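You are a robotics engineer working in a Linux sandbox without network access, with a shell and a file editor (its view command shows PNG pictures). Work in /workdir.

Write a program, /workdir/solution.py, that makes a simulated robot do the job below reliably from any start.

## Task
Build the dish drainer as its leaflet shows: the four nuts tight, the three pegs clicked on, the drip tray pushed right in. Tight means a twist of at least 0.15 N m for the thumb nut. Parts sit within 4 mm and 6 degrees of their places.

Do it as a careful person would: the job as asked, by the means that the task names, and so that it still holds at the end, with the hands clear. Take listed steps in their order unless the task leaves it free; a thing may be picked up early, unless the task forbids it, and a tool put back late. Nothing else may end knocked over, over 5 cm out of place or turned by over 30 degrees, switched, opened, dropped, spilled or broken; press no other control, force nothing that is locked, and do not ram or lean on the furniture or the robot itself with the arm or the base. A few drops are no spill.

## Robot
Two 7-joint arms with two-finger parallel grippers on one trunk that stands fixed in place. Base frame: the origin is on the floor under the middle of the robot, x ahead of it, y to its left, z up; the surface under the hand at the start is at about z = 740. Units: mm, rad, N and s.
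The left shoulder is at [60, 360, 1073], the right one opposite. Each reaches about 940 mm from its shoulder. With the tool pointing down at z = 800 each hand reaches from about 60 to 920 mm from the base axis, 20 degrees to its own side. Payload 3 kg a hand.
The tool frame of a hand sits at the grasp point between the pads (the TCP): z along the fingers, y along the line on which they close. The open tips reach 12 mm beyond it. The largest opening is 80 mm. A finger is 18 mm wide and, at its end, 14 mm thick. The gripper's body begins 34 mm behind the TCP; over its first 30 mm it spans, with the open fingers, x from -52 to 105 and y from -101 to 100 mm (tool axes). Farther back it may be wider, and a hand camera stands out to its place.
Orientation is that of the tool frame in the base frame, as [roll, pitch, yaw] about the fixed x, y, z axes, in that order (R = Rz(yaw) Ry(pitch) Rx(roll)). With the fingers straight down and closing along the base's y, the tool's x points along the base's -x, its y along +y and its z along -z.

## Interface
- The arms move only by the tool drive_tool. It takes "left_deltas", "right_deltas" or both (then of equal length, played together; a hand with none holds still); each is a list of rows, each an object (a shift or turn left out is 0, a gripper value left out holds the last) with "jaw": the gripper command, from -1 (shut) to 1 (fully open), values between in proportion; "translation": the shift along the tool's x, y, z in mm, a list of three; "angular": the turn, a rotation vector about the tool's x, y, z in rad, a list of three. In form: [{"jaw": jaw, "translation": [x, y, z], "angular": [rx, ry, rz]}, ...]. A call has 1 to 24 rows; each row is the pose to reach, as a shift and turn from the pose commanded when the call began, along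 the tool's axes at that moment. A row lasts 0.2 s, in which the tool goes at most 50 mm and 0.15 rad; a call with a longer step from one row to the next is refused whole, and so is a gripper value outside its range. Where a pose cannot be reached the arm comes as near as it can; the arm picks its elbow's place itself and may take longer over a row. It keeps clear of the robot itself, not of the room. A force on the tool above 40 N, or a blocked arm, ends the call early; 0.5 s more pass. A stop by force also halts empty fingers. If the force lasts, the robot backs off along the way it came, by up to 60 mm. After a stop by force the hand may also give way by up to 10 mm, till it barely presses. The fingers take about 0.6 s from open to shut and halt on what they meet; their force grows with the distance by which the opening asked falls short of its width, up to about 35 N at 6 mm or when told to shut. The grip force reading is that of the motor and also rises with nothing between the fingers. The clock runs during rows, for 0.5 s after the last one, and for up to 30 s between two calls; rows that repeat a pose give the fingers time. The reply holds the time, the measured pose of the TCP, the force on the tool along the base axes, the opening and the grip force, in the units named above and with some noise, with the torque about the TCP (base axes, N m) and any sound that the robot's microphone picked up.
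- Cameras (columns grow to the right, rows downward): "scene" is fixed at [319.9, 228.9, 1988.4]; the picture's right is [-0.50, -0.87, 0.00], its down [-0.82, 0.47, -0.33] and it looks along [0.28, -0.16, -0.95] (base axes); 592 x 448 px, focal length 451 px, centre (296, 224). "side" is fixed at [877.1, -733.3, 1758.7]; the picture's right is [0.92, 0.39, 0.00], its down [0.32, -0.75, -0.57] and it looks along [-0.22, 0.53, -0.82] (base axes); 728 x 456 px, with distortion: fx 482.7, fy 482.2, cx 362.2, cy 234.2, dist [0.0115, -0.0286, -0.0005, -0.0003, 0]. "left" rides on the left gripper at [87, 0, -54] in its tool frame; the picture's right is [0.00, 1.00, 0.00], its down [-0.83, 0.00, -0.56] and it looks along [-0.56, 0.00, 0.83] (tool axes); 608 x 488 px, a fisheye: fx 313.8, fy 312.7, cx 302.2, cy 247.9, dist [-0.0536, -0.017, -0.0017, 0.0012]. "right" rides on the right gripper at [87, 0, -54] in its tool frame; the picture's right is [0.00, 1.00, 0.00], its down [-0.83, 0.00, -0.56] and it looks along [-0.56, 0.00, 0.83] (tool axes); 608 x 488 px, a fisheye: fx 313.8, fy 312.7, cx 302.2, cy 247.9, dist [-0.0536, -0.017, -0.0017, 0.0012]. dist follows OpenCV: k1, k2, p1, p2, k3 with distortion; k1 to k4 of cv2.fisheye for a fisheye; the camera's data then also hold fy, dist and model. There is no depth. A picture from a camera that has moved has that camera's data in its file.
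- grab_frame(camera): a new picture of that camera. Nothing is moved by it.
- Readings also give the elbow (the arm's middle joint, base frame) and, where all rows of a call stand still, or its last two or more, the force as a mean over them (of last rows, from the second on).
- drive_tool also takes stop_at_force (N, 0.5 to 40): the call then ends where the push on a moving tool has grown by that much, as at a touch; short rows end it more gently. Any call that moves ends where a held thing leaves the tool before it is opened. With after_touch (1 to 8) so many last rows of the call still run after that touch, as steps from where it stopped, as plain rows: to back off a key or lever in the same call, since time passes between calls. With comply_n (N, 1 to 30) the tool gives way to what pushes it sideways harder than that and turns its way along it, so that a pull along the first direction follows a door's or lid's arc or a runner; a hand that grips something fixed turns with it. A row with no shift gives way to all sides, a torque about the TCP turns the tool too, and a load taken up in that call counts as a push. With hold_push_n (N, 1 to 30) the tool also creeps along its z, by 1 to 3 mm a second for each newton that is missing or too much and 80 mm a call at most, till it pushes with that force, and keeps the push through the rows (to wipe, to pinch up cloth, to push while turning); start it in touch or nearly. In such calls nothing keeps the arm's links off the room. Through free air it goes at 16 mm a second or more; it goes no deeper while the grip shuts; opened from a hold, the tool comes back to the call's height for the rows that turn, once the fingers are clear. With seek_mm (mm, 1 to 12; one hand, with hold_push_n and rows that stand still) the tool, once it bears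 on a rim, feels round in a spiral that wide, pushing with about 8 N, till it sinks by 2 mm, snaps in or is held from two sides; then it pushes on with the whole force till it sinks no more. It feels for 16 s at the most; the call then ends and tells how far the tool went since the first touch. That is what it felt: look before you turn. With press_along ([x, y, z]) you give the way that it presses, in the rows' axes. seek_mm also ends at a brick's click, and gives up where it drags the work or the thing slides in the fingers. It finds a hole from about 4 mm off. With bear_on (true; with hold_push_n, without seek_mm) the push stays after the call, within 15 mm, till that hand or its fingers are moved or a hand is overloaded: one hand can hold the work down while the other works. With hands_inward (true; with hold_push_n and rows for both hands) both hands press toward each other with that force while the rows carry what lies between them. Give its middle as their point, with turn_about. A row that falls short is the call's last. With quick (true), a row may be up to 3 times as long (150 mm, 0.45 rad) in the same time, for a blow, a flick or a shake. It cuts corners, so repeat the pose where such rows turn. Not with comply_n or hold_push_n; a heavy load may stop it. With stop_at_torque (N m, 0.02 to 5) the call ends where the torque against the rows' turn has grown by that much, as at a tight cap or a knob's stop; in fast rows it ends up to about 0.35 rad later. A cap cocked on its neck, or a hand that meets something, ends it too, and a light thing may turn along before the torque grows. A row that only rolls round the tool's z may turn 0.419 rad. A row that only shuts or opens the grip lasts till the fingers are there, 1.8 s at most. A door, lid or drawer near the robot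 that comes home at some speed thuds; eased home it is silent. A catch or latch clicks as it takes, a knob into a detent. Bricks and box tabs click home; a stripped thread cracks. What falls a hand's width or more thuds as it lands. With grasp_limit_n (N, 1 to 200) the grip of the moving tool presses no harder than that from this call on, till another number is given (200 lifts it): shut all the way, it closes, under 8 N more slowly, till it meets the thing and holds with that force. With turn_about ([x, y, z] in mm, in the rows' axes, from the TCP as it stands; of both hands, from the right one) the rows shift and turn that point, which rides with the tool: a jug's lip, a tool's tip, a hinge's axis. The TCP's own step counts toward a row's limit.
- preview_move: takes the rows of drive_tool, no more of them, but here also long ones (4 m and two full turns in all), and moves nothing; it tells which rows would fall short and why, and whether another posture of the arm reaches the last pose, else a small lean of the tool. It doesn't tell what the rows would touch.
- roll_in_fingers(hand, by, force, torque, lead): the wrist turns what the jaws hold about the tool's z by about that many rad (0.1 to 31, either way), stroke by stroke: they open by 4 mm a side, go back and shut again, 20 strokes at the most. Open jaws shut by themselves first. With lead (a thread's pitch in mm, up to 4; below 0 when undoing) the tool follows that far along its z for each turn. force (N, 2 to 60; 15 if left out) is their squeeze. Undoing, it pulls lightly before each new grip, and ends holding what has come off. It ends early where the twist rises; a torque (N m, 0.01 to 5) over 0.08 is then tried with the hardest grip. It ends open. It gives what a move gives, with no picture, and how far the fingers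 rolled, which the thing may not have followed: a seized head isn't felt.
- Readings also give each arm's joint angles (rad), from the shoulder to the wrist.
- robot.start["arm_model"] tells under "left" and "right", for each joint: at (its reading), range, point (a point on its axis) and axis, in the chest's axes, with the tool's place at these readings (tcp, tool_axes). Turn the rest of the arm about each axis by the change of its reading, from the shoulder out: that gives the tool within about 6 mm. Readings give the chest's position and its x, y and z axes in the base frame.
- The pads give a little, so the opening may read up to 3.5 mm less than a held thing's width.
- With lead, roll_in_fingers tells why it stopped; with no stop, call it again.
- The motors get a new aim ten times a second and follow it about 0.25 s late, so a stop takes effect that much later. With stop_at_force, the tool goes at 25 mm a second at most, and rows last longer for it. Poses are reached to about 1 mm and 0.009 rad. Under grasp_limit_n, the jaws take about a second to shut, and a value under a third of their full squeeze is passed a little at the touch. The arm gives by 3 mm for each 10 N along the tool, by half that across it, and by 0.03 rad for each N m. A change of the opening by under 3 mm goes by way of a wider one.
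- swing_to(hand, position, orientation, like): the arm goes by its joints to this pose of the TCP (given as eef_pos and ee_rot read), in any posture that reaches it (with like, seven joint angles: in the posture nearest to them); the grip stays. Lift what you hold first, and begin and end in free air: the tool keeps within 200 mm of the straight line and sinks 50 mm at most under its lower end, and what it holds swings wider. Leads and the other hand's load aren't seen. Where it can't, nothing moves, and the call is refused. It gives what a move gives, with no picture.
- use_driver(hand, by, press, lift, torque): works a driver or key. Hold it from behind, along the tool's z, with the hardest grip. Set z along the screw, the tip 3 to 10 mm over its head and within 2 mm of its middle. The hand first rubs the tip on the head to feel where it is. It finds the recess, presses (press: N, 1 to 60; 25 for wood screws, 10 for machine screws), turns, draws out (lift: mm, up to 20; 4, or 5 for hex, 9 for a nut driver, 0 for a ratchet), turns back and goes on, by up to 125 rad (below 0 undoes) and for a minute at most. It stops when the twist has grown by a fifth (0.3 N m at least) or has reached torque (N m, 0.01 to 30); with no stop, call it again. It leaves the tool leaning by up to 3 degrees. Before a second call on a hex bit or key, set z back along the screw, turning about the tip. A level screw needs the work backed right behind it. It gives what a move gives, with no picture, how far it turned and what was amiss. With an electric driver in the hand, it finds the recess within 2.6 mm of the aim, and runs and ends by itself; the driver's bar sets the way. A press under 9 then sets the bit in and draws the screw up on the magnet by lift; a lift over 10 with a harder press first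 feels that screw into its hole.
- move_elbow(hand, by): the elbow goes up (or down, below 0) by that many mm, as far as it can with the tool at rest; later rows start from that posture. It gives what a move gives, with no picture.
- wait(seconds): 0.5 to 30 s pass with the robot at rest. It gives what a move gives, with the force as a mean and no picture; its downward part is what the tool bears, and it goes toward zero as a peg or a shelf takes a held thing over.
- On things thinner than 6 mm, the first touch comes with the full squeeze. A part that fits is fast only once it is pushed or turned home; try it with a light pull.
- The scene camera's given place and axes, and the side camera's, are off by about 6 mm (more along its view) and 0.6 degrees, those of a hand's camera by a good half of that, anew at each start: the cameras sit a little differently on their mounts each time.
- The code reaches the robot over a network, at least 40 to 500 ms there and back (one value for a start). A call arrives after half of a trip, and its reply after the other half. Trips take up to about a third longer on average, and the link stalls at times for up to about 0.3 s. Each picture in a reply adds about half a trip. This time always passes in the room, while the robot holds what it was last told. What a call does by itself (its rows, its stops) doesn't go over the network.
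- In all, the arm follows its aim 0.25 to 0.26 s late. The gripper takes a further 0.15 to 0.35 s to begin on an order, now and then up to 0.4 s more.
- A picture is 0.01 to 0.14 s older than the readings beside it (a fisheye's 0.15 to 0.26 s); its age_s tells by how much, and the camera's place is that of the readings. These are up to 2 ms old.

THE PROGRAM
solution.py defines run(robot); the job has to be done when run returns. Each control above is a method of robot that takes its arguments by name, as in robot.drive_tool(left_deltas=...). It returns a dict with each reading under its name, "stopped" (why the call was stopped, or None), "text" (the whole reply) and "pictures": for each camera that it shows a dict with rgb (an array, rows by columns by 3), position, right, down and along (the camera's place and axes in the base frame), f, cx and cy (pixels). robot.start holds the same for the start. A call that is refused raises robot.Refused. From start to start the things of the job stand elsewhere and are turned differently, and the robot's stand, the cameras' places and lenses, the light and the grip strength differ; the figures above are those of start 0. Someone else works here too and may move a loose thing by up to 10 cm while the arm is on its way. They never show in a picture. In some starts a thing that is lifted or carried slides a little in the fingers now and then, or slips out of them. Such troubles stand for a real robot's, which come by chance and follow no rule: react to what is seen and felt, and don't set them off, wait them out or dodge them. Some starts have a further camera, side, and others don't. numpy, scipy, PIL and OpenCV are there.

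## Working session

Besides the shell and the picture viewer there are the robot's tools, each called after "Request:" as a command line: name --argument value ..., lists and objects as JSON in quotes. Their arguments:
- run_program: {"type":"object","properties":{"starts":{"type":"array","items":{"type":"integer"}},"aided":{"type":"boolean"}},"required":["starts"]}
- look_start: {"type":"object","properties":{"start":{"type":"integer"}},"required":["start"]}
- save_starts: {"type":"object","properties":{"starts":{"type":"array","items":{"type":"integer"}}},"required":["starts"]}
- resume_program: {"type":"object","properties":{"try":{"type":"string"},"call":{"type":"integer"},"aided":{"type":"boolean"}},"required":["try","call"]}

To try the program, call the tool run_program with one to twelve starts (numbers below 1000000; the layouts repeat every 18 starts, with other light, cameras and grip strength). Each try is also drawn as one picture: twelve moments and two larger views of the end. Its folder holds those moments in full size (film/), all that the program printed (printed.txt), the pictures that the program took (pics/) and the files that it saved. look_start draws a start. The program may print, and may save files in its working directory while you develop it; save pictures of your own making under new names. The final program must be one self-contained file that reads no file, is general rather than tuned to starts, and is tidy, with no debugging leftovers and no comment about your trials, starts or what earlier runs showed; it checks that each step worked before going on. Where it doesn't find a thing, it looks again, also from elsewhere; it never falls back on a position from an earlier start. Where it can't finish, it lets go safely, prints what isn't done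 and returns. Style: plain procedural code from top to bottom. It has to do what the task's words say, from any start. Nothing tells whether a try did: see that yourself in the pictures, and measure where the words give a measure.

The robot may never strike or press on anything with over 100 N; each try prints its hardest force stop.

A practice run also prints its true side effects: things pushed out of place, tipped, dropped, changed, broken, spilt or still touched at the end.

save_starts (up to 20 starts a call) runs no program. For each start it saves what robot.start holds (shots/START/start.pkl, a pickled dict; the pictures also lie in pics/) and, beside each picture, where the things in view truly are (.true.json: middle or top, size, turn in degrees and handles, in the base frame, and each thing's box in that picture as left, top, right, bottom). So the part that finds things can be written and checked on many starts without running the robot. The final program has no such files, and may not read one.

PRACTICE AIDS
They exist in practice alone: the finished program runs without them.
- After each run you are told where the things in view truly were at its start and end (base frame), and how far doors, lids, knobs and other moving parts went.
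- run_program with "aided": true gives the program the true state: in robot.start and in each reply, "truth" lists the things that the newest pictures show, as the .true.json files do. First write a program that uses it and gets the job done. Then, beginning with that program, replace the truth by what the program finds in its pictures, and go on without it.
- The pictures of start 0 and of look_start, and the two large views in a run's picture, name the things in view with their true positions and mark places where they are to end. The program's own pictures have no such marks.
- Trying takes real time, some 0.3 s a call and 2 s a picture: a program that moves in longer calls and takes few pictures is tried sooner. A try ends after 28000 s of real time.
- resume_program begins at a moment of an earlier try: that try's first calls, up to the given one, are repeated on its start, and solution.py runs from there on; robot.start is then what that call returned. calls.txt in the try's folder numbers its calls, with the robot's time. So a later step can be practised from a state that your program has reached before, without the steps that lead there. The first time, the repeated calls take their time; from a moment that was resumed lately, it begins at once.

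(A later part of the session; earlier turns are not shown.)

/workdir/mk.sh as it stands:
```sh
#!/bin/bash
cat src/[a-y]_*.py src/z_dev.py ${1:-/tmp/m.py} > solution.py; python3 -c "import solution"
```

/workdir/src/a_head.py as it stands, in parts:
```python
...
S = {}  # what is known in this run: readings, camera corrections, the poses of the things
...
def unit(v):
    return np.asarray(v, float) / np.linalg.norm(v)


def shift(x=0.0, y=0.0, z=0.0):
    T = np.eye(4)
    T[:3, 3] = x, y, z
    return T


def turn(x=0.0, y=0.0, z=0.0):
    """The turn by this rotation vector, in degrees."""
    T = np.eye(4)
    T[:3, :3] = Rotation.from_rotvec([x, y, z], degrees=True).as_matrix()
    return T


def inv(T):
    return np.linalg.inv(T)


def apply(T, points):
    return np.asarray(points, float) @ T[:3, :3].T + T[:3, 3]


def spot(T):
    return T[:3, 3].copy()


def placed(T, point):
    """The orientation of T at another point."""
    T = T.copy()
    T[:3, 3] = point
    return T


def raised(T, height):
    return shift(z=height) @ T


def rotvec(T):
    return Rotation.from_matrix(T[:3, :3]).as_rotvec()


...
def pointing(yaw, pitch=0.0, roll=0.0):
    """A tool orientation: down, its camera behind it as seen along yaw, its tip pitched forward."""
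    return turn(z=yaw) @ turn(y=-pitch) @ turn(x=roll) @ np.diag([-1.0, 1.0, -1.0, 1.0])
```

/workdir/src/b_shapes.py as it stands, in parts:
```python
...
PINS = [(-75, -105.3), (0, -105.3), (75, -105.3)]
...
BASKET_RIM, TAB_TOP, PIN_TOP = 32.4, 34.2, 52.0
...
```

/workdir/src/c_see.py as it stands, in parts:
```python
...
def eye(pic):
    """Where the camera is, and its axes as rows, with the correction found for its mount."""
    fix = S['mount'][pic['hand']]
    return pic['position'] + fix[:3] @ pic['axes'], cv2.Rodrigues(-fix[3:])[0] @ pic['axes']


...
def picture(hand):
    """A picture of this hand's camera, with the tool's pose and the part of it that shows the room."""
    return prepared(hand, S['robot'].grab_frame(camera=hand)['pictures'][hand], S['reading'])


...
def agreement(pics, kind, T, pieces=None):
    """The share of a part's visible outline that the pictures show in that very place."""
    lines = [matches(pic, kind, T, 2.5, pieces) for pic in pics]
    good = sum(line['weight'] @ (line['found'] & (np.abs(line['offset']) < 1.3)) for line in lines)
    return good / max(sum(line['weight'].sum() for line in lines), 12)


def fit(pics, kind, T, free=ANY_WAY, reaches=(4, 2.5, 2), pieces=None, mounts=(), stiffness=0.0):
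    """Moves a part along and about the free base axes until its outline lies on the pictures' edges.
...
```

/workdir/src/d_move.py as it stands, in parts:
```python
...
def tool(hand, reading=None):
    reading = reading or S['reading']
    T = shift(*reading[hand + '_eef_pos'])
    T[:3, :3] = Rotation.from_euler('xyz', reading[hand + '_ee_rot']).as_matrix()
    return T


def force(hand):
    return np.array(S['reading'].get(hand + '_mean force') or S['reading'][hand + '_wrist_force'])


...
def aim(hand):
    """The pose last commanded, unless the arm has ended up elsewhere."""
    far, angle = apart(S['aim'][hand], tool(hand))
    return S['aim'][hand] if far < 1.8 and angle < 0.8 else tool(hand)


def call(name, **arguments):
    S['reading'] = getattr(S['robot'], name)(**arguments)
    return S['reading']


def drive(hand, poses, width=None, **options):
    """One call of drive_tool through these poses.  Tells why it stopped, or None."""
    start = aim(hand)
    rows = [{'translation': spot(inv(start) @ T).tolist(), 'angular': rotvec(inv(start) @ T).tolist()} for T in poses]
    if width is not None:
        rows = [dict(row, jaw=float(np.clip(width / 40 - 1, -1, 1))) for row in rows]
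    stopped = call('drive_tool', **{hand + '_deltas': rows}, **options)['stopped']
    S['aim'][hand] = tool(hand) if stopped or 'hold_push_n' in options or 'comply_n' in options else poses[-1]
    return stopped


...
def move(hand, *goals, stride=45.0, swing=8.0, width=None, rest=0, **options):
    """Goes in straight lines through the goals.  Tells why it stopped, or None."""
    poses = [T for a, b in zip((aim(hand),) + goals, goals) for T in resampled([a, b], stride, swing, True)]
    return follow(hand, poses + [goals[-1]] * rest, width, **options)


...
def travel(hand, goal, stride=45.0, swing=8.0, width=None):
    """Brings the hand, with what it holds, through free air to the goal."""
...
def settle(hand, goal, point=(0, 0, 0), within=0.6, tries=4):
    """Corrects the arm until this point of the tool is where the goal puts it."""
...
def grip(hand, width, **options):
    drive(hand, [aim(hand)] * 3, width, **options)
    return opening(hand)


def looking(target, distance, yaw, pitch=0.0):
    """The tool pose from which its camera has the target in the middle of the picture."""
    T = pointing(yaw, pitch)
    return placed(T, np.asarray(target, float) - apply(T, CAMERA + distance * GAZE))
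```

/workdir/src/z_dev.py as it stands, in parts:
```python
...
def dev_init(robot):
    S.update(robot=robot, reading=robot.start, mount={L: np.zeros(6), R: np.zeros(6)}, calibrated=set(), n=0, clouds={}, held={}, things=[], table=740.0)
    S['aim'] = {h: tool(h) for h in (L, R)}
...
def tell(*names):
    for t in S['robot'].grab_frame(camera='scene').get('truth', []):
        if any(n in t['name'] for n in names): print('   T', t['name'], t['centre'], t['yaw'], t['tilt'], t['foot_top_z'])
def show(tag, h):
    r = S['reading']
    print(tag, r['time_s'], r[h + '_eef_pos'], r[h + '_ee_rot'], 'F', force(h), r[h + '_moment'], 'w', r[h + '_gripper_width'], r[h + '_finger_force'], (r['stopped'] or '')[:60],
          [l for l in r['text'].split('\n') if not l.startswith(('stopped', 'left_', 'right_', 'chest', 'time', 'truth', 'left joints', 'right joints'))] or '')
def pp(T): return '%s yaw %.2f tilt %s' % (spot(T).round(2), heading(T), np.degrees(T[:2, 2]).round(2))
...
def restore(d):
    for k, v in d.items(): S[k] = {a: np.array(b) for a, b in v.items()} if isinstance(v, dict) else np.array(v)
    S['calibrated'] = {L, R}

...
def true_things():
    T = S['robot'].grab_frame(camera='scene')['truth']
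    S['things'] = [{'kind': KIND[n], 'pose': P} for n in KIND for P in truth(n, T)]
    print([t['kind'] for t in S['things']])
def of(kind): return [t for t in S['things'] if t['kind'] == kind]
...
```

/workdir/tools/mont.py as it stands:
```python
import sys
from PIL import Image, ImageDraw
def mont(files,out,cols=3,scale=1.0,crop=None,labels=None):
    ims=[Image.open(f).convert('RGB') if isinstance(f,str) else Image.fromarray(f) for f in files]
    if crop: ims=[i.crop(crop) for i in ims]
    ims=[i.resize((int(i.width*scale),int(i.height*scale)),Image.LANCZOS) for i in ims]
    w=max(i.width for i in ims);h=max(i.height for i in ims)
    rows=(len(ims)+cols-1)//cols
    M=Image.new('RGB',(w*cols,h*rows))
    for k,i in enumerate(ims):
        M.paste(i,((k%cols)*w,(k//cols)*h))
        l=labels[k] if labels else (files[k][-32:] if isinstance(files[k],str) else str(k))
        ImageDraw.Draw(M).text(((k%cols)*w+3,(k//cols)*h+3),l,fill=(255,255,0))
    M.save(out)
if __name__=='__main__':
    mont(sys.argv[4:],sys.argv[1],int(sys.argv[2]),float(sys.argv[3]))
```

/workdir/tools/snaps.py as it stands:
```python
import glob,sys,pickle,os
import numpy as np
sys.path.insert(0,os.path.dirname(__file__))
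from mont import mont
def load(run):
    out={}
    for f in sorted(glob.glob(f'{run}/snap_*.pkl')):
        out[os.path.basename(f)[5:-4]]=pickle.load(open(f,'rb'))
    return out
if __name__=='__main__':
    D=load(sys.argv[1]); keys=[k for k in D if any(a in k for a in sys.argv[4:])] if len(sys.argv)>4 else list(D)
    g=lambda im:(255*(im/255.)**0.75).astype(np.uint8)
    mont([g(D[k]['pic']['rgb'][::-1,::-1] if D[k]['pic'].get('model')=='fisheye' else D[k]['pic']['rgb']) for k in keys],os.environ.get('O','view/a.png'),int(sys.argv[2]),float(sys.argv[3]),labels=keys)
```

Request:
resume_program --try "015_start12" --call 254 --aided true

```text
start 12: the program ran to its end; ended at 565 s after 53 calls; force stops 0; side effects: drainer nut2 is still touched; picture: runs/016_start12/film.png
truly, at the start (base frame, mm): drainer frame middle [502.0, -79.0, 776.0], turned -22.0 degrees; drainer drip tray middle [383.0, 348.0, 760.0], turned -92.0 degrees; square post middle [641.0, -340.0, 831.0], turned -90.0 degrees; square post middle [640.0, -430.0, 831.0], turned -90.0 degrees; square post middle [721.0, -340.0, 831.0], turned -90.0 degrees; square post middle [720.0, -430.0, 831.0], turned -90.0 degrees; upper basket middle [624.0, 340.0, 774.0], turned -92.0 degrees; drainer cutlery cup middle [523.0, -349.0, 798.0], turned 154.0 degrees; thumb nut middle [337.0, -292.0, 757.0], turned -147.0 degrees; thumb nut middle [322.0, -405.0, 757.0], turned -170.0 degrees; thumb nut middle [391.0, -450.0, 757.0], turned -177.0 degrees; thumb nut middle [448.0, -595.0, 749.0], turned -39.0 degrees; glass peg middle [425.0, -354.0, 779.0], turned -164.0 degrees; glass peg middle [445.0, -432.0, 779.0], turned 44.0 degrees; glass peg middle [507.0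, -461.0, 779.0], turned -176.0 degrees; parts board middle [540.0, -409.0, 759.0], turned -90.0 degrees
truly, at the end (base frame, mm): drainer frame middle [563.0, -67.0, 776.0], turned -90.0 degrees; drainer drip tray middle [548.0, -40.0, 752.0], turned -90.0 degrees; square post middle [648.0, 101.0, 853.0], turned -90.0 degrees; square post middle [478.0, 101.0, 853.0], turned -90.0 degrees; square post middle [648.0, -179.0, 853.0], turned -90.0 degrees; square post middle [478.0, -179.0, 853.0], turned -90.0 degrees; upper basket middle [554.0, -40.0, 916.0], turned -90.0 degrees; drainer cutlery cup middle [561.0, -212.0, 807.0], turned 91.0 degrees; thumb nut middle [337.0, -292.0, 757.0], turned -147.0 degrees; thumb nut middle [322.0, -405.0, 757.0], turned -170.0 degrees; thumb nut middle [478.0, -179.0, 941.0], turned -177.0 degrees; thumb nut middle [448.0, -595.0, 749.0], turned -39.0 degrees; glass peg middle [425.0, -354.0, 779.0], turned -164.0 degrees; glass peg middle [445.0, -432.0, 779.0], turned 44.0 degrees; glass peg middle [507.0, -461.0, 779.0], turned -176.0 degrees; parts board middle [504.0, 344.0, 744.0], turned -92.0 degrees
 F [ 0.57 -0.02  0.06] [-0.3, 0.13, -0.01] w 2.8 29.3  
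   travel left [479.45 -64.75 983.09] elbow [ 159.    254.09 1365.75] [156.4, 254.3, 1366.2] 
held [ 1.38  0.67 22.69] yaw 0.40 tilt [-0.06  0.01] 0.9476459215267585
[-0.22 -0.63 21.79] yaw 0.40 tilt [-0.06  0.01]
held [-0.05 -0.74 21.69] yaw 0.39 tilt [-0.05  0.01] 0.9262867475019407
[ 0.05  0.46 22.89] yaw 0.39 tilt [-0.05  0.01]
   T upper basket [555.0, -40.0, 940.0] -90.0 0 [913.0, 967.0]
down 15 508.3 [478.7, -66.1, 929.3] [3.009, -0.003, 1.567] F [-0.01  0.18 -4.8 ] [-0.13, 0.39, 0.04] w 3.0 28.9  
[ 0.78 -0.36 15.25] yaw -0.12 tilt [0.   0.13]
down 10 510.3 [478.6, -66.4, 923.5] [3.009, -0.003, 1.567] F [ 0.   -0.08 -4.81] [-0.13, 0.42, 0.01] w 3.0 28.9  
[ 1.08 -0.46  9.45] yaw -0.12 tilt [0.   0.13]
down 5 512.4 [477.9, -66.6, 918.6] [3.009, -0.003, 1.567] F [ 0.17  0.19 -4.89] [-0.16, 0.39, -0.02] w 3.0 29.0  
[ 1.28 -1.16  4.55] yaw -0.12 tilt [0.   0.13]
down 0 514.5 [478.4, -66.0, 913.9] [3.009, -0.003, 1.567] F [ 0.27 -0.14 -5.29] [-0.1, 0.39, 0.01] w 3.0 29.1  
[ 0.68 -0.65 -0.15] yaw -0.12 tilt [0.   0.13]
down -4 516.1 [478.3, -66.6, 913.0] [3.007, -0.002, 1.567] F [ 0.8  0.6 -2.6] [-0.26, 0.34, 0.01] w 2.9 28.7 stopped in row 5 (left hand): the force on the tool changed  
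[ 1.3  -0.71 -0.91] yaw -0.12 tilt [-0.05  0.01]
   T upper basket [554.0, -41.0, 917.0] -90.0 0 [890.0, 943.0]
   T upper basket [554.0, -40.0, 916.0] -90.0 0 [890.0, 943.0]
   travel left [ 520.28  -39.23 1057.11] elbow [ 167.27  266.93 1367.2 ] [162.3, 260.2, 1366.8] 
placed [ 1.07 -0.03 -0.98] yaw -0.13 tilt [ 0.01 -0.06] 0.8776078301845204
   travel left [ 420.  400. 1000.] elbow [ -12.49  351.62 1391.38] [-19.2, 440.9, 1379.4] 
   travel right [ 400.25 -461.02  826.9 ] elbow [ 157.28 -390.13 1383.45] [152.9, -391.4, 1382.9] 
   travel right [ 391.   -447.8   828.35] elbow [ 140.53 -381.45 1388.92] [143.4, -380.0, 1389.1] 
nut [ 391.29 -451.2   748.  ] yaw 0.00 tilt [0. 0.] 0.6795531698286662
   travel right [ 391.29 -451.2   821.5 ] elbow [ 149.29 -384.62 1386.32] [150.5, -383.5, 1384.9] 
shut 547.0 [391.4, -451.0, 762.1] [-3.141, -0.002, 3.14] F [-0.03 -0.2  -0.01] [0.0, -0.02, 0.04] w 25.1 29.1  
   travel right [ 478.41 -179.45  975.5 ] elbow [  96.78 -344.17 1397.25] [85.1, -324.8, 1395.6] 
touch 564.9 [477.9, -179.2, 945.9] [-3.139, -0.002, 3.14] F [ 0.   0.2 -0.5] [-0.02, 0.02, 0.01] w 25.1 29.1 stopped in row 8 (right hand): the force on the tool changed 
[-0.53  0.22 -4.6 ] yaw -0.09 tilt [0.11 0.15]
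```

```bash
cd /workdir && tail -2 runs/016_start12/calls.txt; O=view/a.png python3 tools/snaps.py runs/016_start12 3 0.85 002 003 004 nut around stud
```

```text
306 564.9 s drive_tool
307 565.1 s grab_frame
```

View /workdir/view/a.png

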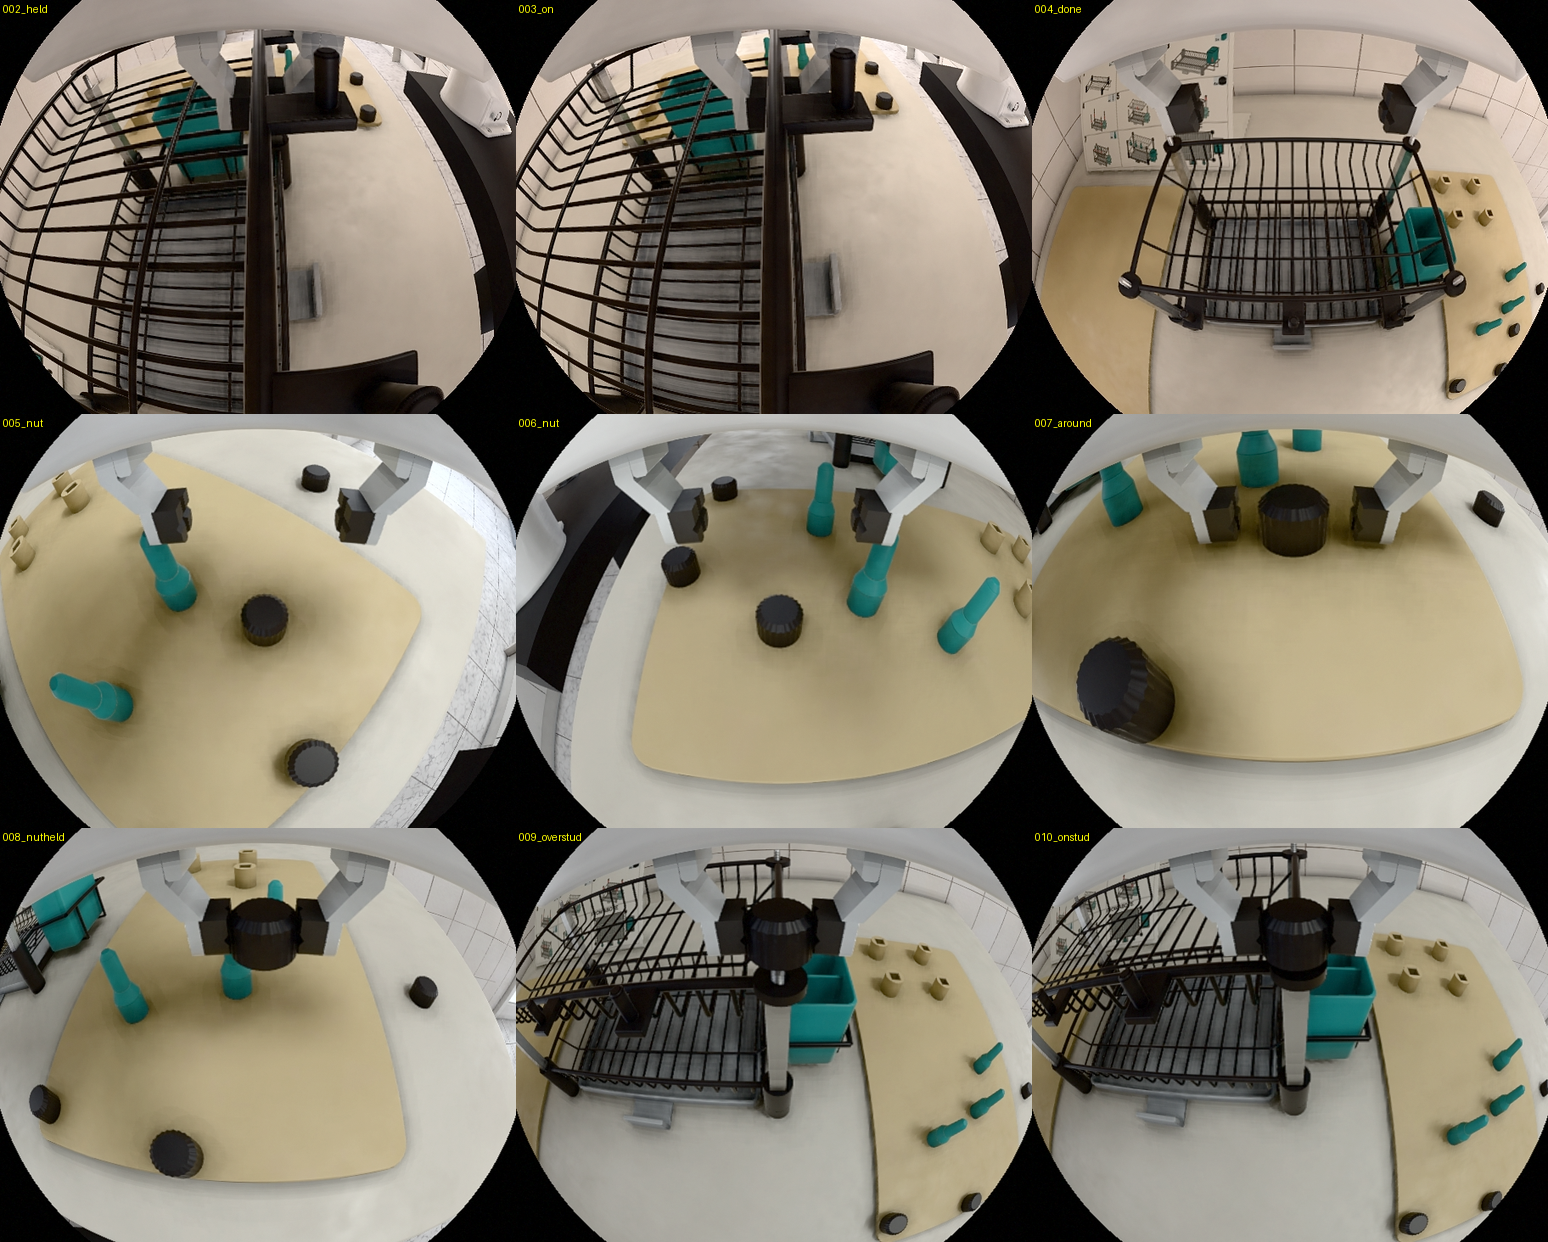

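```bash
cd /workdir
cat > /tmp/m.py <<'E'
MOUNT={'mount': {'left': [-0.08891, -1.82702, -4.96695, -0.01112, -0.00041, -0.00136], 'right': [0.76391, -0.42494, 3.66418, -0.00383, 0.00952, -0.00069]}}
def run(robot):
    dev_init(robot); restore(MOUNT)
    for k in range(3):
        t=time.time(); r=call('roll_in_fingers',hand=R,by=31,force=15,torque=0.22,lead=1.0); show('roll',R); print(time.time()-t,r['right_joint angles'],{k:v for k,v in r.items() if not k.startswith(('left','right','chest','text','truth'))})
        T=S['robot'].grab_frame(camera='right')['truth']; print([t for t in T if 'nut' in t['name'] and t['centre'][2]>900])
        picture(R,'rolled')
        if 'twist' in r['text']: break
E
./mk.sh
```

```text
(no output)
```

Request:
resume_program --try "016_start12" --call 307 --aided true

```text
start 12: the program ran to its end; ended at 738 s after 9 calls; force stops 0; side effects: none; picture: runs/017_start12/film.png
truly, at the start (base frame, mm): drainer frame middle [502.0, -79.0, 776.0], turned -22.0 degrees; drainer drip tray middle [383.0, 348.0, 760.0], turned -92.0 degrees; square post middle [641.0, -340.0, 831.0], turned -90.0 degrees; square post middle [640.0, -430.0, 831.0], turned -90.0 degrees; square post middle [721.0, -340.0, 831.0], turned -90.0 degrees; square post middle [720.0, -430.0, 831.0], turned -90.0 degrees; upper basket middle [624.0, 340.0, 774.0], turned -92.0 degrees; drainer cutlery cup middle [523.0, -349.0, 798.0], turned 154.0 degrees; thumb nut middle [337.0, -292.0, 757.0], turned -147.0 degrees; thumb nut middle [322.0, -405.0, 757.0], turned -170.0 degrees; thumb nut middle [391.0, -450.0, 757.0], turned -177.0 degrees; thumb nut middle [448.0, -595.0, 749.0], turned -39.0 degrees; glass peg middle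 [425.0, -354.0, 779.0], turned -164.0 degrees; glass peg middle [445.0, -432.0, 779.0], turned 44.0 degrees; glass peg middle [507.0, -461.0, 779.0], turned -176.0 degrees; parts board middle [540.0, -409.0, 759.0], turned -90.0 degrees
truly, at the end (base frame, mm): drainer frame middle [563.0, -67.0, 776.0], turned -90.0 degrees; drainer drip tray middle [548.0, -40.0, 752.0], turned -90.0 degrees; square post middle [648.0, 101.0, 854.0], turned -90.0 degrees; square post middle [478.0, 101.0, 853.0], turned -90.0 degrees; square post middle [648.0, -179.0, 853.0], turned -90.0 degrees; square post middle [478.0, -179.0, 853.0], turned -93.0 degrees; upper basket middle [554.0, -40.0, 917.0], turned -90.0 degrees; drainer cutlery cup middle [561.0, -212.0, 807.0], turned 91.0 degrees; thumb nut middle [337.0, -292.0, 757.0], turned -147.0 degrees; thumb nut middle [322.0, -405.0, 757.0], turned -170.0 degrees; thumb nut middle [478.0, -179.0, 935.0], turned 165.0 degrees; thumb nut middle [448.0, -595.0, 749.0], turned -39.0 degrees; glass peg middle [425.0, -354.0, 779.0], turned -164.0 degrees; glass peg middle [445.0, -432.0, 779.0], turned 44.0 degrees; glass peg middle [507.0, -461.0, 779.0], turned -176.0 degrees; parts board middle [504.0, 344.0, 744.0], turned -92.0 degrees
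roll 627.8 [477.8, -179.4, 943.7] [3.141, 0.016, 1.733] F [-0.14 -0.31  0.01] [0.03, -0.02, 0.0] w 39.2 0.1  ['fingers rolled: 17.104', 'strokes: 6']
102.48362302780151 [0.059, -0.077, 0.354, 2.522, 0.019, 0.696, 1.806] {'stopped': None, 'time_s': 627.8, 'fingers rolled': 17.104, 'strokes': 6, 'pictures': {}}
[{'name': 'thumb nut', 'centre': [478.0, -179.0, 939.0], 'size': [26.0, 26.0, 19.0], 'yaw': -77.0, 'tilt': 0, 'foot_top_z': [929.0, 948.0]}]
roll 692.1 [478.0, -179.5, 940.3] [-3.13, 0.014, 1.906] F [-0.07  0.01 -0.17] [0.0, -0.03, -0.01] w 39.2 0.1  ['fingers rolled: 15.533', 'strokes: 6']
110.8562638759613 [0.133, -0.065, 0.279, 2.517, 0.007, 0.698, 1.642] {'stopped': None, 'time_s': 692.1, 'fingers rolled': 15.533, 'strokes': 6, 'pictures': {}}
[{'name': 'thumb nut', 'centre': [478.0, -179.0, 936.0], 'size': [26.0, 26.0, 19.0], 'yaw': 113.0, 'tilt': 0, 'foot_top_z': [927.0, 946.0]}]
roll 737.4 [478.4, -179.0, 939.4] [-3.128, -0.005, -2.899] F [0.17 0.02 0.08] [-0.01, 0.01, -0.01] w 40.0 0.1 the twist at the wrist rose to the torque asked for ['fingers rolled: 5.445', 'strokes: 5']
77.04043793678284 [0.194, -0.061, 0.218, 2.52, 0.0, 0.688, 0.169] {'stopped': 'the twist at the wrist rose to the torque asked for', 'time_s': 737.4, 'fingers rolled': 5.445, 'strokes': 5, 'pictures': {}}
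[{'name': 'thumb nut', 'centre': [478.0, -179.0, 935.0], 'size': [26.0, 26.0, 19.0], 'yaw': 165.0, 'tilt': 0, 'foot_top_z': [926.0, 945.0]}]
```

```bash
cd /workdir; for d in runs/009* runs/015* runs/016* runs/017*; do echo $d; ls -l --time-style=full-iso $d | awk '{print $7, $9}' | sort | sed -n '2p;3p;$p'; tail -1 $d/calls.txt; done; ls -l --time-style=full-iso runs/015_start12/ | awk '{print $7,$9}' | sort | head -40; ps aux --sort=-%cpu | head -8 | cut -c1-200
```

```text
runs/009_start12
00:00:00.000000000 calls.txt
00:00:00.000000000 film.png
16:35:05.388233364 film
115 187.9 s grab_frame
runs/009_start14
00:00:00.000000000 calls.txt
00:00:00.000000000 film.png
16:35:15.300233706 film
122 204.2 s grab_frame
runs/015_start12
00:00:00.000000000 calls.txt
00:00:00.000000000 film.png
17:11:03.484307742 film
254 471.5 s grab_frame
runs/016_start12
00:00:00.000000000 calls.txt
00:00:00.000000000 film.png
17:20:39.368327589 film
307 565.1 s grab_frame
runs/017_start12
00:00:00.000000000 calls.txt
00:00:00.000000000 film.png
17:29:35.492346066 film
316 737.8 s grab_frame
 
00:00:00.000000000 calls.txt
00:00:00.000000000 film.png
17:03:22.513929545 solution.py
17:04:58.196485114 snap_001_post.pkl
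17:05:03.666191270 snap_002_post.pkl
17:05:53.778442647 snap_003_post.pkl
17:05:59.519232334 snap_004_post.pkl
17:06:46.944298900 snap_005_post.pkl
17:06:52.636974843 snap_006_post.pkl
17:07:48.429996890 snap_007_posts.pkl
17:07:54.552101954 snap_008_posts.pkl
17:08:03.300474063 snap_009_basket.pkl
17:08:08.875406684 snap_010_basket.pkl
17:08:26.634885350 snap_011_held.pkl
17:08:36.899046288 snap_012_held.pkl
17:08:47.804843617 snap_013_put.pkl
17:09:01.560497315 snap_014_held.pkl
17:09:11.344188422 snap_015_held.pkl
17:09:23.274731420 snap_016_put.pkl
17:09:37.236304769 snap_017_held.pkl
17:09:47.240364770 snap_018_held.pkl
17:10:01.040238359 snap_019_put.pkl
17:10:14.271907745 snap_020_held.pkl
17:10:24.220306389 snap_021_held.pkl
17:10:34.927827092 pics
17:10:34.994224965 snap_022_put.pkl
17:10:35.120306764 printed.txt
17:11:03.484307742 film
USER       PID %CPU %MEM    VSZ   RSS TTY      STAT START   TIME COMMAND
agent     2570  7.1  0.0   5736  3044 ?        S    17:30   0:00 bash /dev/fd/3
root         1  0.4  0.3  67116 12828 ?        S<Ll 15:50   0:23 /process_api --firecracker-init --addr 0.0.0.0:2024 --max-ws-buffer-size 32768 --block-local-connections --log-vsock-port 5002 --contro
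root      2449  0.2  0.0      0     0 ?        I    17:25   0:00 [kdamond.0]
root      1367  0.0  0.0      0     0 ?        I    16:20   0:00 [kworker/0:2-cgroup_free]
root        15  0.0  0.0      0     0 ?        R    15:50   0:00 [rcu_preempt]
root      2355  0.0  0.0      0     0 ?        I    17:11   0:00 [kworker/1:0-mm_percpu_wq]
```

```bash
cd /workdir
cat > /tmp/m.py <<'E'
MOUNT={'mount': {'left': [-0.08891, -1.82702, -4.96695, -0.01112, -0.00041, -0.00136], 'right': [0.76391, -0.42494, 3.66418, -0.00383, 0.00952, -0.00069]}}
def nutz():
    T=S['robot'].grab_frame(camera='right')['truth']; print('     ',[(t['centre'],t['yaw'],t['tilt']) for t in T if ('nut' in t['name'] or 'peg' in t['name']) and t['centre'][2]>900])
def run(robot):
    dev_init(robot); restore(MOUNT); true_things()
    h=R; total=0; t0=time.time()
    base=tool(h); j0=S['reading'][h+'_joint angles'][6]
    def at(j,down): return base@shift(z=down)@turn(z=np.degrees(j-j0))
    j=j0; down=0; lo,hi=-3.35,1.78
    for stroke in range(12):
        n=int((hi-j)/0.41)+1; js=np.linspace(j,hi,n+1)[1:]
        extra=0.8 if stroke==0 else 0
        st=drive(h,[at(a,down+extra+(a-j)/6.283) for a in js],stop_at_torque=0.1); show('turn',h)
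        jn=S['reading'][h+'_joint angles'][6]; total+=jn-j; down+=(jn-j)/6.283; print('   total',total,S['reading'][h+'_joint angles'],time.time()-t0); j=jn
        if stroke in (0,1) or st: nutz()
        if st: break
        n=int((j-lo)/0.41)+1; js=np.linspace(j,lo,n+1)[1:]
        rows=[(at(j,down),34)]+[(at(a,down),34) for a in js]+[(at(lo,down),34),(at(lo,down),0)]
        start=aim(h)
        call('drive_tool',grasp_limit_n=12,**{h+'_deltas':[{'translation':spot(inv(start)@T).tolist(),'angular':(np.array([0,0,1.])*a).tolist(),'jaw':w/40-1} for (T,w),a in zip(rows,np.concatenate([[0],js-j,[lo-j]*2]))]})
        S['aim'][h]=rows[-1][0]; j=lo; show('back',h)
    grip(h,0,grasp_limit_n=200); show('hard',h)
    for k in range(14):
        a=aim(h)@turn(z=3); drive(h,[a]*4); S['aim'][h]=a; show('tighten',h); print([k for k in S['reading'] if 'mean' in k])
        if abs(S['reading'][h+'_moment'][2])>0.27: break
    nutz(); grip(h,40); move(h,raised(aim(h),40)); nutz(); picture(h,'tight')
    F=shift(563.04,-39.23,740)@turn(z=-89.85); B=F@shift(1.0,0,149.7)
    peg=sorted(of('peg'),key=lambda t:t['pose'][0,3])[0]; N=placed(np.eye(4),spot(peg['pose'])); pics=[]
    for yaw,pitch in ((-50,-10),(90,0)):
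        travel(R,looking(spot(N)+[0,0,30],170,yaw,pitch),width=60); pics.append(picture(R,'peg'))
    N=fit(pics,'peg',N,(0,1)); print('peg',pp(N),agreement(pics,'peg',N))
    G=shift(0,0,44)@pointing(0); g=N@G
    travel(R,raised(g,50),width=35); move(R,g,stride=15,rest=1,stop_at_force=10); settle(R,g); grip(R,0); show('shut',R)
    move(R,raised(g,80),stride=15,rest=2); p=picture(R,'pegheld'); peg['grip']=G; S['held'][R]=peg
    H=tool(R)@inv(G); Q=fit([p],'peg',H); print('held',pp(inv(H)@Q),agreement([p],'peg',Q))
    top=placed(np.eye(4),apply(B,[*PINS[0],PIN_TOP]))
    travel(R,raised(top,25)@G); move(R,raised(top,4)@G,stride=8,rest=1); settle(R,raised(top,4)@G,(0,0,44),within=0.3); picture(R,'overpin')
    move(R,raised(aim(R),-24),stride=2,rest=2,stop_at_force=3); show('touch',R); print(pp(inv(top)@tool(R)@inv(G))); picture(R,'onpin')
    for k in range(12):
        move(R,raised(aim(R),-1.2),stride=2,rest=2); show('press',R); print(pp(inv(top)@tool(R)@inv(G)))
        if force(R)[2]>22: break
    nutz(); tell('basket')
E
python3 - <<'E'
s=open('/workdir/src/d_move.py').read()
s=s.replace("""    rows = [{'translation': spot(inv(start) @ T).tolist(), 'angular': rotvec(inv(start) @ T).tolist()} for T in poses]
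""","""    rows, last = [], np.zeros(3)
    for T in poses:
        angular = rotvec(inv(start) @ T)
        if angular @ last < 0 and np.linalg.norm(last) > 2:
            angular -= 2 * np.pi * unit(angular)
        rows.append({'translation': spot(inv(start) @ T).tolist(), 'angular': angular.tolist()})
        last = angular
""")
open('/workdir/src/d_move.py','w').write(s)
E
./mk.sh
```

```text
(no output)
```

Request:
resume_program --try "016_start12" --call 307 --aided true

```text
start 12: the program crashed; ended at 626 s after 18 calls; force stops 0; side effects: drainer nut2 is still touched; picture: runs/018_start12/film.png
truly, at the start (base frame, mm): drainer frame middle [502.0, -79.0, 776.0], turned -22.0 degrees; drainer drip tray middle [383.0, 348.0, 760.0], turned -92.0 degrees; square post middle [641.0, -340.0, 831.0], turned -90.0 degrees; square post middle [640.0, -430.0, 831.0], turned -90.0 degrees; square post middle [721.0, -340.0, 831.0], turned -90.0 degrees; square post middle [720.0, -430.0, 831.0], turned -90.0 degrees; upper basket middle [624.0, 340.0, 774.0], turned -92.0 degrees; drainer cutlery cup middle [523.0, -349.0, 798.0], turned 154.0 degrees; thumb nut middle [337.0, -292.0, 757.0], turned -147.0 degrees; thumb nut middle [322.0, -405.0, 757.0], turned -170.0 degrees; thumb nut middle [391.0, -450.0, 757.0], turned -177.0 degrees; thumb nut middle [448.0, -595.0, 749.0], turned -39.0 degrees; glass peg middle [425.0, -354.0, 779.0], turned -164.0 degrees; glass peg middle [445.0, -432.0, 779.0], turned 44.0 degrees; glass peg middle [507.0, -461.0, 779.0], turned -176.0 degrees; parts board middle [540.0, -409.0, 759.0], turned -90.0 degrees
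truly, at the end (base frame, mm): drainer frame middle [563.0, -67.0, 776.0], turned -90.0 degrees; drainer drip tray middle [548.0, -40.0, 752.0], turned -90.0 degrees; square post middle [648.0, 101.0, 853.0], turned -90.0 degrees; square post middle [478.0, 101.0, 853.0], turned -90.0 degrees; square post middle [648.0, -179.0, 853.0], turned -90.0 degrees; square post middle [478.0, -179.0, 853.0], turned -91.0 degrees; upper basket middle [554.0, -40.0, 916.0], turned -90.0 degrees; drainer cutlery cup middle [561.0, -212.0, 807.0], turned 91.0 degrees; thumb nut middle [337.0, -292.0, 757.0], turned -147.0 degrees; thumb nut middle [322.0, -405.0, 757.0], turned -170.0 degrees; thumb nut middle [478.0, -179.0, 936.0], turned 137.0 degrees; thumb nut middle [448.0, -595.0, 749.0], turned -39.0 degrees; glass peg middle [425.0, -354.0, 779.0], turned -164.0 degrees; glass peg middle [445.0, -432.0, 779.0], turned 44.0 degrees; glass peg middle [507.0, -461.0, 779.0], turned -176.0 degrees; parts board middle [504.0, 344.0, 744.0], turned -92.0 degrees
4.5 [478.0, -179.2, 944.4] [-3.14, 0.003, 1.712] F [-1.1  0.4  0.7] [-0.04, 0.04, 0.02] w 25.4 11.5  
   total 11.692 [-0.047, -0.082, 0.459, 2.522, 0.052, 0.696, 1.798] 41.82449126243591
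back 589.5 [477.6, -178.9, 944.7] [-3.14, 0.0, 0.574] F [-0.23  0.05  0.1 ] [-0.02, 0.02, 0.01] w 25.6 10.7  
turn 592.7 [477.7, -179.6, 943.9] [-3.14, 0.0, 1.73] F [0.5 0.9 0.8] [0.0, 0.01, -0.02] w 25.6 10.7  
   total 16.826 [0.019, -0.08, 0.391, 2.524, 0.049, 0.693, 1.784] 56.679768800735474
back 597.8 [477.8, -179.0, 943.3] [-3.14, -0.002, 0.581] F [0.01 0.02 0.04] [0.01, 0.05, -0.02] w 25.0 9.5  
turn 601.1 [477.7, -180.0, 942.6] [-3.141, -0.002, 1.719] F [-0.6  1.2  0.1] [0.04, -0.02, 0.04] w 25.0 9.8  
   total 21.974 [0.065, -0.077, 0.346, 2.527, 0.044, 0.686, 1.798] 73.01438617706299
back 606.5 [477.6, -179.7, 942.6] [3.14, 0.002, 0.581] F [-0.14 -0.14 -0.02] [-0.02, -0.04, -0.01] w 25.0 11.3  
turn 609.8 [478.0, -179.8, 941.9] [3.14, -0.003, 1.715] F [-1.1  0.  -0.2] [-0.02, 0.05, 0.01] w 25.0 10.5  
   total 27.125 [0.091, -0.075, 0.319, 2.527, 0.042, 0.682, 1.801] 93.9847764968872
back 614.9 [478.7, -179.1, 941.4] [3.138, -0.002, 0.59] F [ 0.03  0.02 -0.04] [0.0, 0.02, 0.01] w 25.4 11.0  
turn 619.1 [477.5, -179.0, 942.0] [3.138, -0.002, 1.717] F [-1.   0.7 -0.5] [0.08, 0.01, 0.03] w 25.4 11.7  
   total 32.281 [0.103, -0.075, 0.309, 2.529, 0.037, 0.681, 1.806] 121.6048195362091
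back 625.5 [478.0, -179.3, 942.3] [-3.138, -0.001, 0.592] F [ 0.   -0.03  0.46] [0.01, 0.01, 0.0] w 25.5 10.3  
Traceback (most recent call last):
  File "solution.py", line 665, in run
    st=drive(h,[at(a,down+extra+(a-j)/6.283) for a in js],stop_at_torque=0.1); show('turn',h)
  File "solution.py", line 512, in drive
    stopped = call('drive_tool', **{hand + '_deltas': rows}, **options)['stopped']
              ~~~~^^^^^^^^^^^^^^^^^^^^^^^^^^^^^^^^^^^^^^^^^^^^^^^^^^^^^
  File "solution.py", line 496, in call
    S['reading'] = getattr(S['robot'], name)(**arguments)
                   ~~~~~~~~~~~~~~~~~~~~~~~~~^^^^^^^^^^^^^
Refused: row 1 steps farther than a row can; nothing moved
```

```bash
cd /workdir && head -12 runs/018_start12/printed.txt | cut -c1-200; tail -2 runs/018_start12/calls.txt; python3 - <<'E'
s=open('/tmp/m.py').read()
a=s.index("    base=tool(h)"); b=s.index("    grip(h,0,grasp_limit_n=200)")
s=s[:a]+'''    lo,hi=-3.35,1.78
    def rows(by,down=0): n=int(abs(by)/0.41)+1; return [{'translation':[0,0,down*k/n],'angular':[0,0,by*k/n]} for k in range(1,n+1)]
    for stroke in range(4):
        j=S['reading'][h+'_joint angles'][6]
        st=call('drive_tool',stop_at_torque=0.1,**{h+'_deltas':rows(hi-j,(hi-j)/6.283)})['stopped']; show('turn',h)
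        jn=S['reading'][h+'_joint angles'][6]; total+=jn-j; print('   total',total,S['reading'][h+'_joint angles'],time.time()-t0); j=jn
        nutz()
        if st and j<1.2: break
        r=rows(lo-j); call('drive_tool',grasp_limit_n=12,**{h+'_deltas':[{'jaw':34/40-1}]+r+[r[-1],dict(r[-1],jaw=-1)]}); show('back',h)
        if st: break
    S['aim'][h]=tool(h)
'''+s[b:]
s=s.replace("a=aim(h)@turn(z=3); drive(h,[a]*4); S['aim'][h]=a;","call('drive_tool',**{h+'_deltas':[{'angular':[0,0,0.05]}]*4}); S['aim'][h]=tool(h);")
open('/tmp/m.py','w').write(s)
E
./mk.sh
```

```text
['frame', 'tray', 'basket', 'cup', 'post', 'post', 'post', 'post', 'nut', 'nut', 'nut', 'nut', 'peg', 'peg', 'peg']
turn 567.2 [478.1, -179.3, 945.9] [3.14, 0.004, 1.715] F [0.3 0.2 0. ] [0.02, 0.0, 0.03] w 25.0 29.0  
   total 1.424 [-0.155, -0.093, 0.569, 2.524, 0.072, 0.696, 1.782] 3.567060708999634
      [([478.0, -179.0, 941.0], 101.0, 0)]
back 572.5 [478.1, -179.7, 945.9] [-3.142, -0.002, 0.569] F [-0.23  0.05  0.01] [0.0, 0.0, -0.03] w 25.4 11.8  
turn 575.7 [477.7, -179.4, 945.1] [3.14, 0.002, 1.723] F [-0.1  0.3  0.7] [-0.01, -0.03, 0.02] w 25.4 11.3  
   total 6.5440000000000005 [-0.178, -0.093, 0.592, 2.524, 0.079, 0.695, 1.77] 22.59767436981201
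      [([478.0, -179.0, 940.0], 168.0, 0)]
back 581.2 [478.2, -179.4, 945.1] [3.14, -0.002, 0.559] F [-0.15  0.19  0.1 ] [0.02, -0.03, 0.0] w 25.4 10.3  
turn 584.5 [478.0, -179.2, 944.4] [-3.14, 0.003, 1.712] F [-1.1  0.4  0.7] [-0.04, 0.04, 0.02] w 25.4 11.5  
   total 11.692 [-0.047, -0.082, 0.459, 2.522, 0.052, 0.696, 1.798] 41.82449126243591
back 589.5 [477.6, -178.9, 944.7] [-3.14, 0.0, 0.574] F [-0.23  0.05  0.1 ] [-0.02, 0.02, 0.01] w 25.6 10.7  
323 619.1 s drive_tool
324 625.5 s drive_tool
```

Request:
resume_program --try "018_start12" --call 324 --aided true

```text
start 12: the program ran to its end; ended at 721 s after 58 calls; force stops 0; side effects: drainer peg0 is still touched; picture: runs/019_start12/film.png
truly, at the start (base frame, mm): drainer frame middle [502.0, -79.0, 776.0], turned -22.0 degrees; drainer drip tray middle [383.0, 348.0, 760.0], turned -92.0 degrees; square post middle [641.0, -340.0, 831.0], turned -90.0 degrees; square post middle [640.0, -430.0, 831.0], turned -90.0 degrees; square post middle [721.0, -340.0, 831.0], turned -90.0 degrees; square post middle [720.0, -430.0, 831.0], turned -90.0 degrees; upper basket middle [624.0, 340.0, 774.0], turned -92.0 degrees; drainer cutlery cup middle [523.0, -349.0, 798.0], turned 154.0 degrees; thumb nut middle [337.0, -292.0, 757.0], turned -147.0 degrees; thumb nut middle [322.0, -405.0, 757.0], turned -170.0 degrees; thumb nut middle [391.0, -450.0, 757.0], turned -177.0 degrees; thumb nut middle [448.0, -595.0, 749.0], turned -39.0 degrees; glass peg middle [425.0, -354.0, 779.0], turned -164.0 degrees; glass peg middle [445.0, -432.0, 779.0], turned 44.0 degrees; glass peg middle [507.0, -461.0, 779.0], turned -176.0 degrees; parts board middle [540.0, -409.0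, 759.0], turned -90.0 degrees
truly, at the end (base frame, mm): drainer frame middle [563.0, -67.0, 776.0], turned -90.0 degrees; drainer drip tray middle [548.0, -40.0, 752.0], turned -90.0 degrees; square post middle [648.0, 101.0, 853.0], turned -90.0 degrees; square post middle [478.0, 101.0, 853.0], turned -90.0 degrees; square post middle [648.0, -180.0, 854.0], turned -90.0 degrees; square post middle [478.0, -179.0, 853.0], turned -93.0 degrees; upper basket middle [555.0, -40.0, 916.0], turned -90.0 degrees; drainer cutlery cup middle [561.0, -212.0, 807.0], turned 91.0 degrees; thumb nut middle [337.0, -292.0, 757.0], turned -147.0 degrees; thumb nut middle [322.0, -405.0, 757.0], turned -170.0 degrees; thumb nut middle [478.0, -179.0, 935.0], turned 155.0 degrees; thumb nut middle [448.0, -595.0, 749.0], turned -39.0 degrees; glass peg middle [458.0, 35.0, 956.0], turned -164.0 degrees; glass peg middle [445.0, -432.0, 779.0], turned 44.0 degrees; glass peg middle [507.0, -461.0, 779.0], turned -176.0 degrees; parts board middle [504.0, 344.0, 744.0], turned -92.0 degrees
F [-0.15  0.12  0.18] [-0.04, 0.0, 0.0] w 12.2 29.5  
held [ 0.5   0.15 -1.95] yaw 1.70 tilt [ 0.76 -0.44] 1.0
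   travel right [ 457.55   34.49 1010.7 ] elbow [ 140.76 -279.83 1379.24] [152.4, -294.2, 1376.7] 
touch 704.5 [457.7, 34.3, 979.8] [3.14, 0.0, 3.138] F [ 0.2 -1.  -2.7] [-0.01, -0.02, 0.0] w 12.2 29.1 stopped in row 10 (right hand): the force on the tool change 
[ 0.15 -0.12 -5.9 ] yaw -0.21 tilt [-0.   -0.09]
press 706.0 [457.8, 34.4, 979.6] [3.14, 0.0, 3.138] F [-0.15 -0.31  1.45] [-0.01, 0.01, 0.01] w 12.2 29.5  
[ 0.25 -0.02 -6.1 ] yaw -0.21 tilt [-0.   -0.09]
press 707.3 [457.5, 34.5, 977.7] [3.14, 0.0, 3.138] F [-0.07  0.02  1.62] [-0.02, -0.03, -0.03] w 12.2 29.3  
[-0.05  0.08 -8.  ] yaw -0.21 tilt [-0.   -0.09]
press 708.5 [457.6, 34.7, 976.0] [3.14, 0.0, 3.138] F [-0.09 -0.24  1.42] [-0.01, -0.01, -0.02] w 12.2 28.9  
[ 0.05  0.28 -9.7 ] yaw -0.21 tilt [-0.   -0.09]
press 709.8 [458.0, 34.6, 975.2] [3.14, 0.0, 3.138] F [-0.52 -0.24  2.94] [-0.02, 0.04, 0.04] w 12.2 28.4  
[  0.45   0.18 -10.5 ] yaw -0.21 tilt [-0.   -0.09]
press 711.1 [458.0, 34.6, 974.7] [3.14, 0.0, 3.138] F [-0.2  -0.11  3.3 ] [0.0, 0.0, 0.01] w 12.2 28.8  
[  0.45   0.18 -11.  ] yaw -0.21 tilt [-0.   -0.09]
press 712.4 [458.2, 34.9, 974.3] [-3.14, 0.0, 3.138] F [-0.83 -2.63  4.98] [-0.09, 0.04, 0.02] w 12.2 28.9  
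[  0.65   0.34 -11.4 ] yaw -0.21 tilt [0.   0.09]
press 713.6 [457.7, 34.6, 973.6] [3.142, 0.002, 3.138] F [-0.5  -1.23  6.64] [-0.09, 0.0, 0.03] w 12.2 29.2  
[  0.24   0.09 -12.1 ] yaw -0.21 tilt [-0.11  0.02]
press 714.9 [458.0, 34.6, 973.4] [3.14, 0.002, 3.138] F [-0.67 -1.1   6.59] [-0.05, 0.05, 0.0] w 12.2 28.5  
[  0.54   0.18 -12.3 ] yaw -0.21 tilt [-0.11 -0.09]
press 716.2 [458.3, 34.7, 971.7] [3.14, 0.002, 3.14] F [-1.15 -1.34  5.92] [-0.03, 0.06, -0.03] w 12.2 28.6  
[  0.84   0.28 -14.  ] yaw -0.09 tilt [-0.11 -0.09]
press 717.5 [458.2, 34.4, 970.3] [3.137, 0.002, 3.14] F [-0.86  0.53  5.51] [0.05, 0.04, -0.01] w 12.2 29.1  ['heard: snap']
[  0.74   0.11 -15.4 ] yaw -0.09 tilt [-0.12 -0.26]
press 718.7 [457.6, 34.8, 969.2] [3.14, 0.004, 3.14] F [-0.57 -1.4   6.31] [-0.04, 0.04, -0.01] w 12.2 29.1  
[  0.23   0.38 -16.5 ] yaw -0.09 tilt [-0.23 -0.09]
press 720.0 [458.0, 34.9, 969.1] [3.14, 0.002, 3.14] F [-1.36 -1.5   8.68] [-0.1, 0.12, 0.02] w 12.2 29.2  
[  0.54   0.48 -16.6 ] yaw -0.09 tilt [-0.11 -0.09]
      [([478.0, -179.0, 935.0], 155.0, 0), ([458.0, 35.0, 956.0], -164.0, 0)]
   T upper basket [555.0, -40.0, 916.0] -90.0 0 [890.0, 943.0]
```

```bash
cd /workdir && grep -v '^\[\]$' runs/019_start12/printed.txt | head -36 | cut -c1-200; tail -2 runs/019_start12/calls.txt;  O=view/a.png python3 tools/snaps.py runs/019_start12 3 0.85
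```

```text
['frame', 'tray', 'basket', 'cup', 'post', 'post', 'post', 'post', 'nut', 'nut', 'nut', 'nut', 'peg', 'peg', 'peg']
turn 628.8 [477.6, -179.2, 941.5] [3.136, -0.003, 1.749] F [-0.3 -0.2  3.1] [-0.02, -0.03, 0.02] w 25.6 11.8  
   total 5.117 [0.126, -0.073, 0.286, 2.531, 0.037, 0.675, 1.775] 12.811901569366455
      [([478.0, -179.0, 935.0], -158.0, 0)]
back 634.7 [477.1, -179.4, 941.2] [-3.14, -0.007, 0.593] F [-0.09 -0.12 -0.23] [0.07, 0.01, 0.03] w 25.6 9.8  
turn 635.9 [477.1, -179.3, 941.2] [3.142, -0.005, 0.044] F [-0.4 -0.7  0. ] [0.01, -0.05, 0.02] w 25.2 9.5 stopped in row 3 (right hand): the torque grew by the amount 
   total 5.674 [0.318, -0.072, 0.093, 2.532, 0.007, 0.675, -2.78] 25.823431491851807
      [([478.0, -179.0, 935.0], -179.0, 0)]
hard 637.4 [477.1, -179.4, 941.2] [3.142, -0.005, 0.045] F [ 0.06 -0.26  0.01] [0.02, 0.01, 0.01] w 24.8 28.5  
tighten 638.9 [477.1, -179.3, 941.2] [3.141, -0.005, -0.007] F [ 0.23 -0.03 -0.04] [-0.01, 0.02, 0.05] w 24.8 28.1  
['left_mean force', 'right_mean force']
tighten 640.4 [477.1, -179.3, 941.2] [-3.141, -0.005, -0.051] F [0.22 0.35 0.13] [-0.04, 0.0, 0.1] w 24.8 28.2  
['left_mean force', 'right_mean force']
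tighten 641.8 [477.1, -179.3, 941.2] [-3.141, -0.005, -0.103] F [ 0.29 -0.09 -0.36] [0.0, 0.02, 0.14] w 24.8 27.9  
['left_mean force', 'right_mean force']
tighten 643.4 [477.1, -179.2, 941.2] [-3.141, -0.005, -0.157] F [-0.09 -0.15 -0.19] [-0.03, 0.01, 0.07] w 24.8 27.7  
['left_mean force', 'right_mean force']
tighten 644.9 [477.1, -179.2, 941.2] [3.142, -0.005, -0.201] F [-0.12  0.28  0.  ] [0.03, 0.0, 0.14] w 24.8 28.6  
['left_mean force', 'right_mean force']
tighten 646.3 [477.1, -179.2, 941.1] [3.141, -0.005, -0.253] F [-0.13 -0.07 -0.05] [-0.01, 0.0, 0.19] w 24.8 28.2  
['left_mean force', 'right_mean force']
tighten 647.8 [477.1, -179.2, 941.1] [-3.142, -0.005, -0.297] F [ 0.21 -0.17  0.35] [0.02, 0.05, 0.2] w 24.8 28.1  
['left_mean force', 'right_mean force']
tighten 649.2 [477.2, -179.1, 941.2] [-3.141, -0.003, -0.351] F [0.44 0.02 0.11] [-0.11, -0.04, 0.2] w 24.8 27.8  
['left_mean force', 'right_mean force']
tighten 650.7 [477.2, -179.1, 941.2] [3.141, -0.004, -0.401] F [ 0.21 -0.36  0.26] [0.09, 0.01, 0.2] w 24.8 27.4  
['left_mean force', 'right_mean force']
tighten 652.2 [477.1, -179.1, 941.2] [-3.142, -0.004, -0.449] F [ 0.23 -0.75  0.12] [-0.01, -0.03, 0.22] w 24.8 27.7  
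['left_mean force', 'right_mean force']
tighten 653.6 [477.1, -179.0, 941.2] [-3.142, -0.004, -0.497] F [-0.07 -0.54 -0.14] [-0.05, -0.04, 0.23] w 24.9 28.9  
['left_mean force', 'right_mean force']
tighten 655.1 [477.1, -178.8, 941.0] [3.142, -0.003, -0.546] F [0.66 2.69 0.28] [0.0, -0.01, 0.33] w 25.1 28.7  
['left_mean force', 'right_mean force']
      [([478.0, -179.0, 935.0], 155.0, 0)]
      [([478.0, -179.0, 935.0], 155.0, 0)]
   travel right [ 428.98 -358.74  865.14] elbow [ 127.91 -361.61 1392.57] [128.3, -358.2, 1392.4] 
381 720.1 s grab_frame
382 720.4 s grab_frame
```

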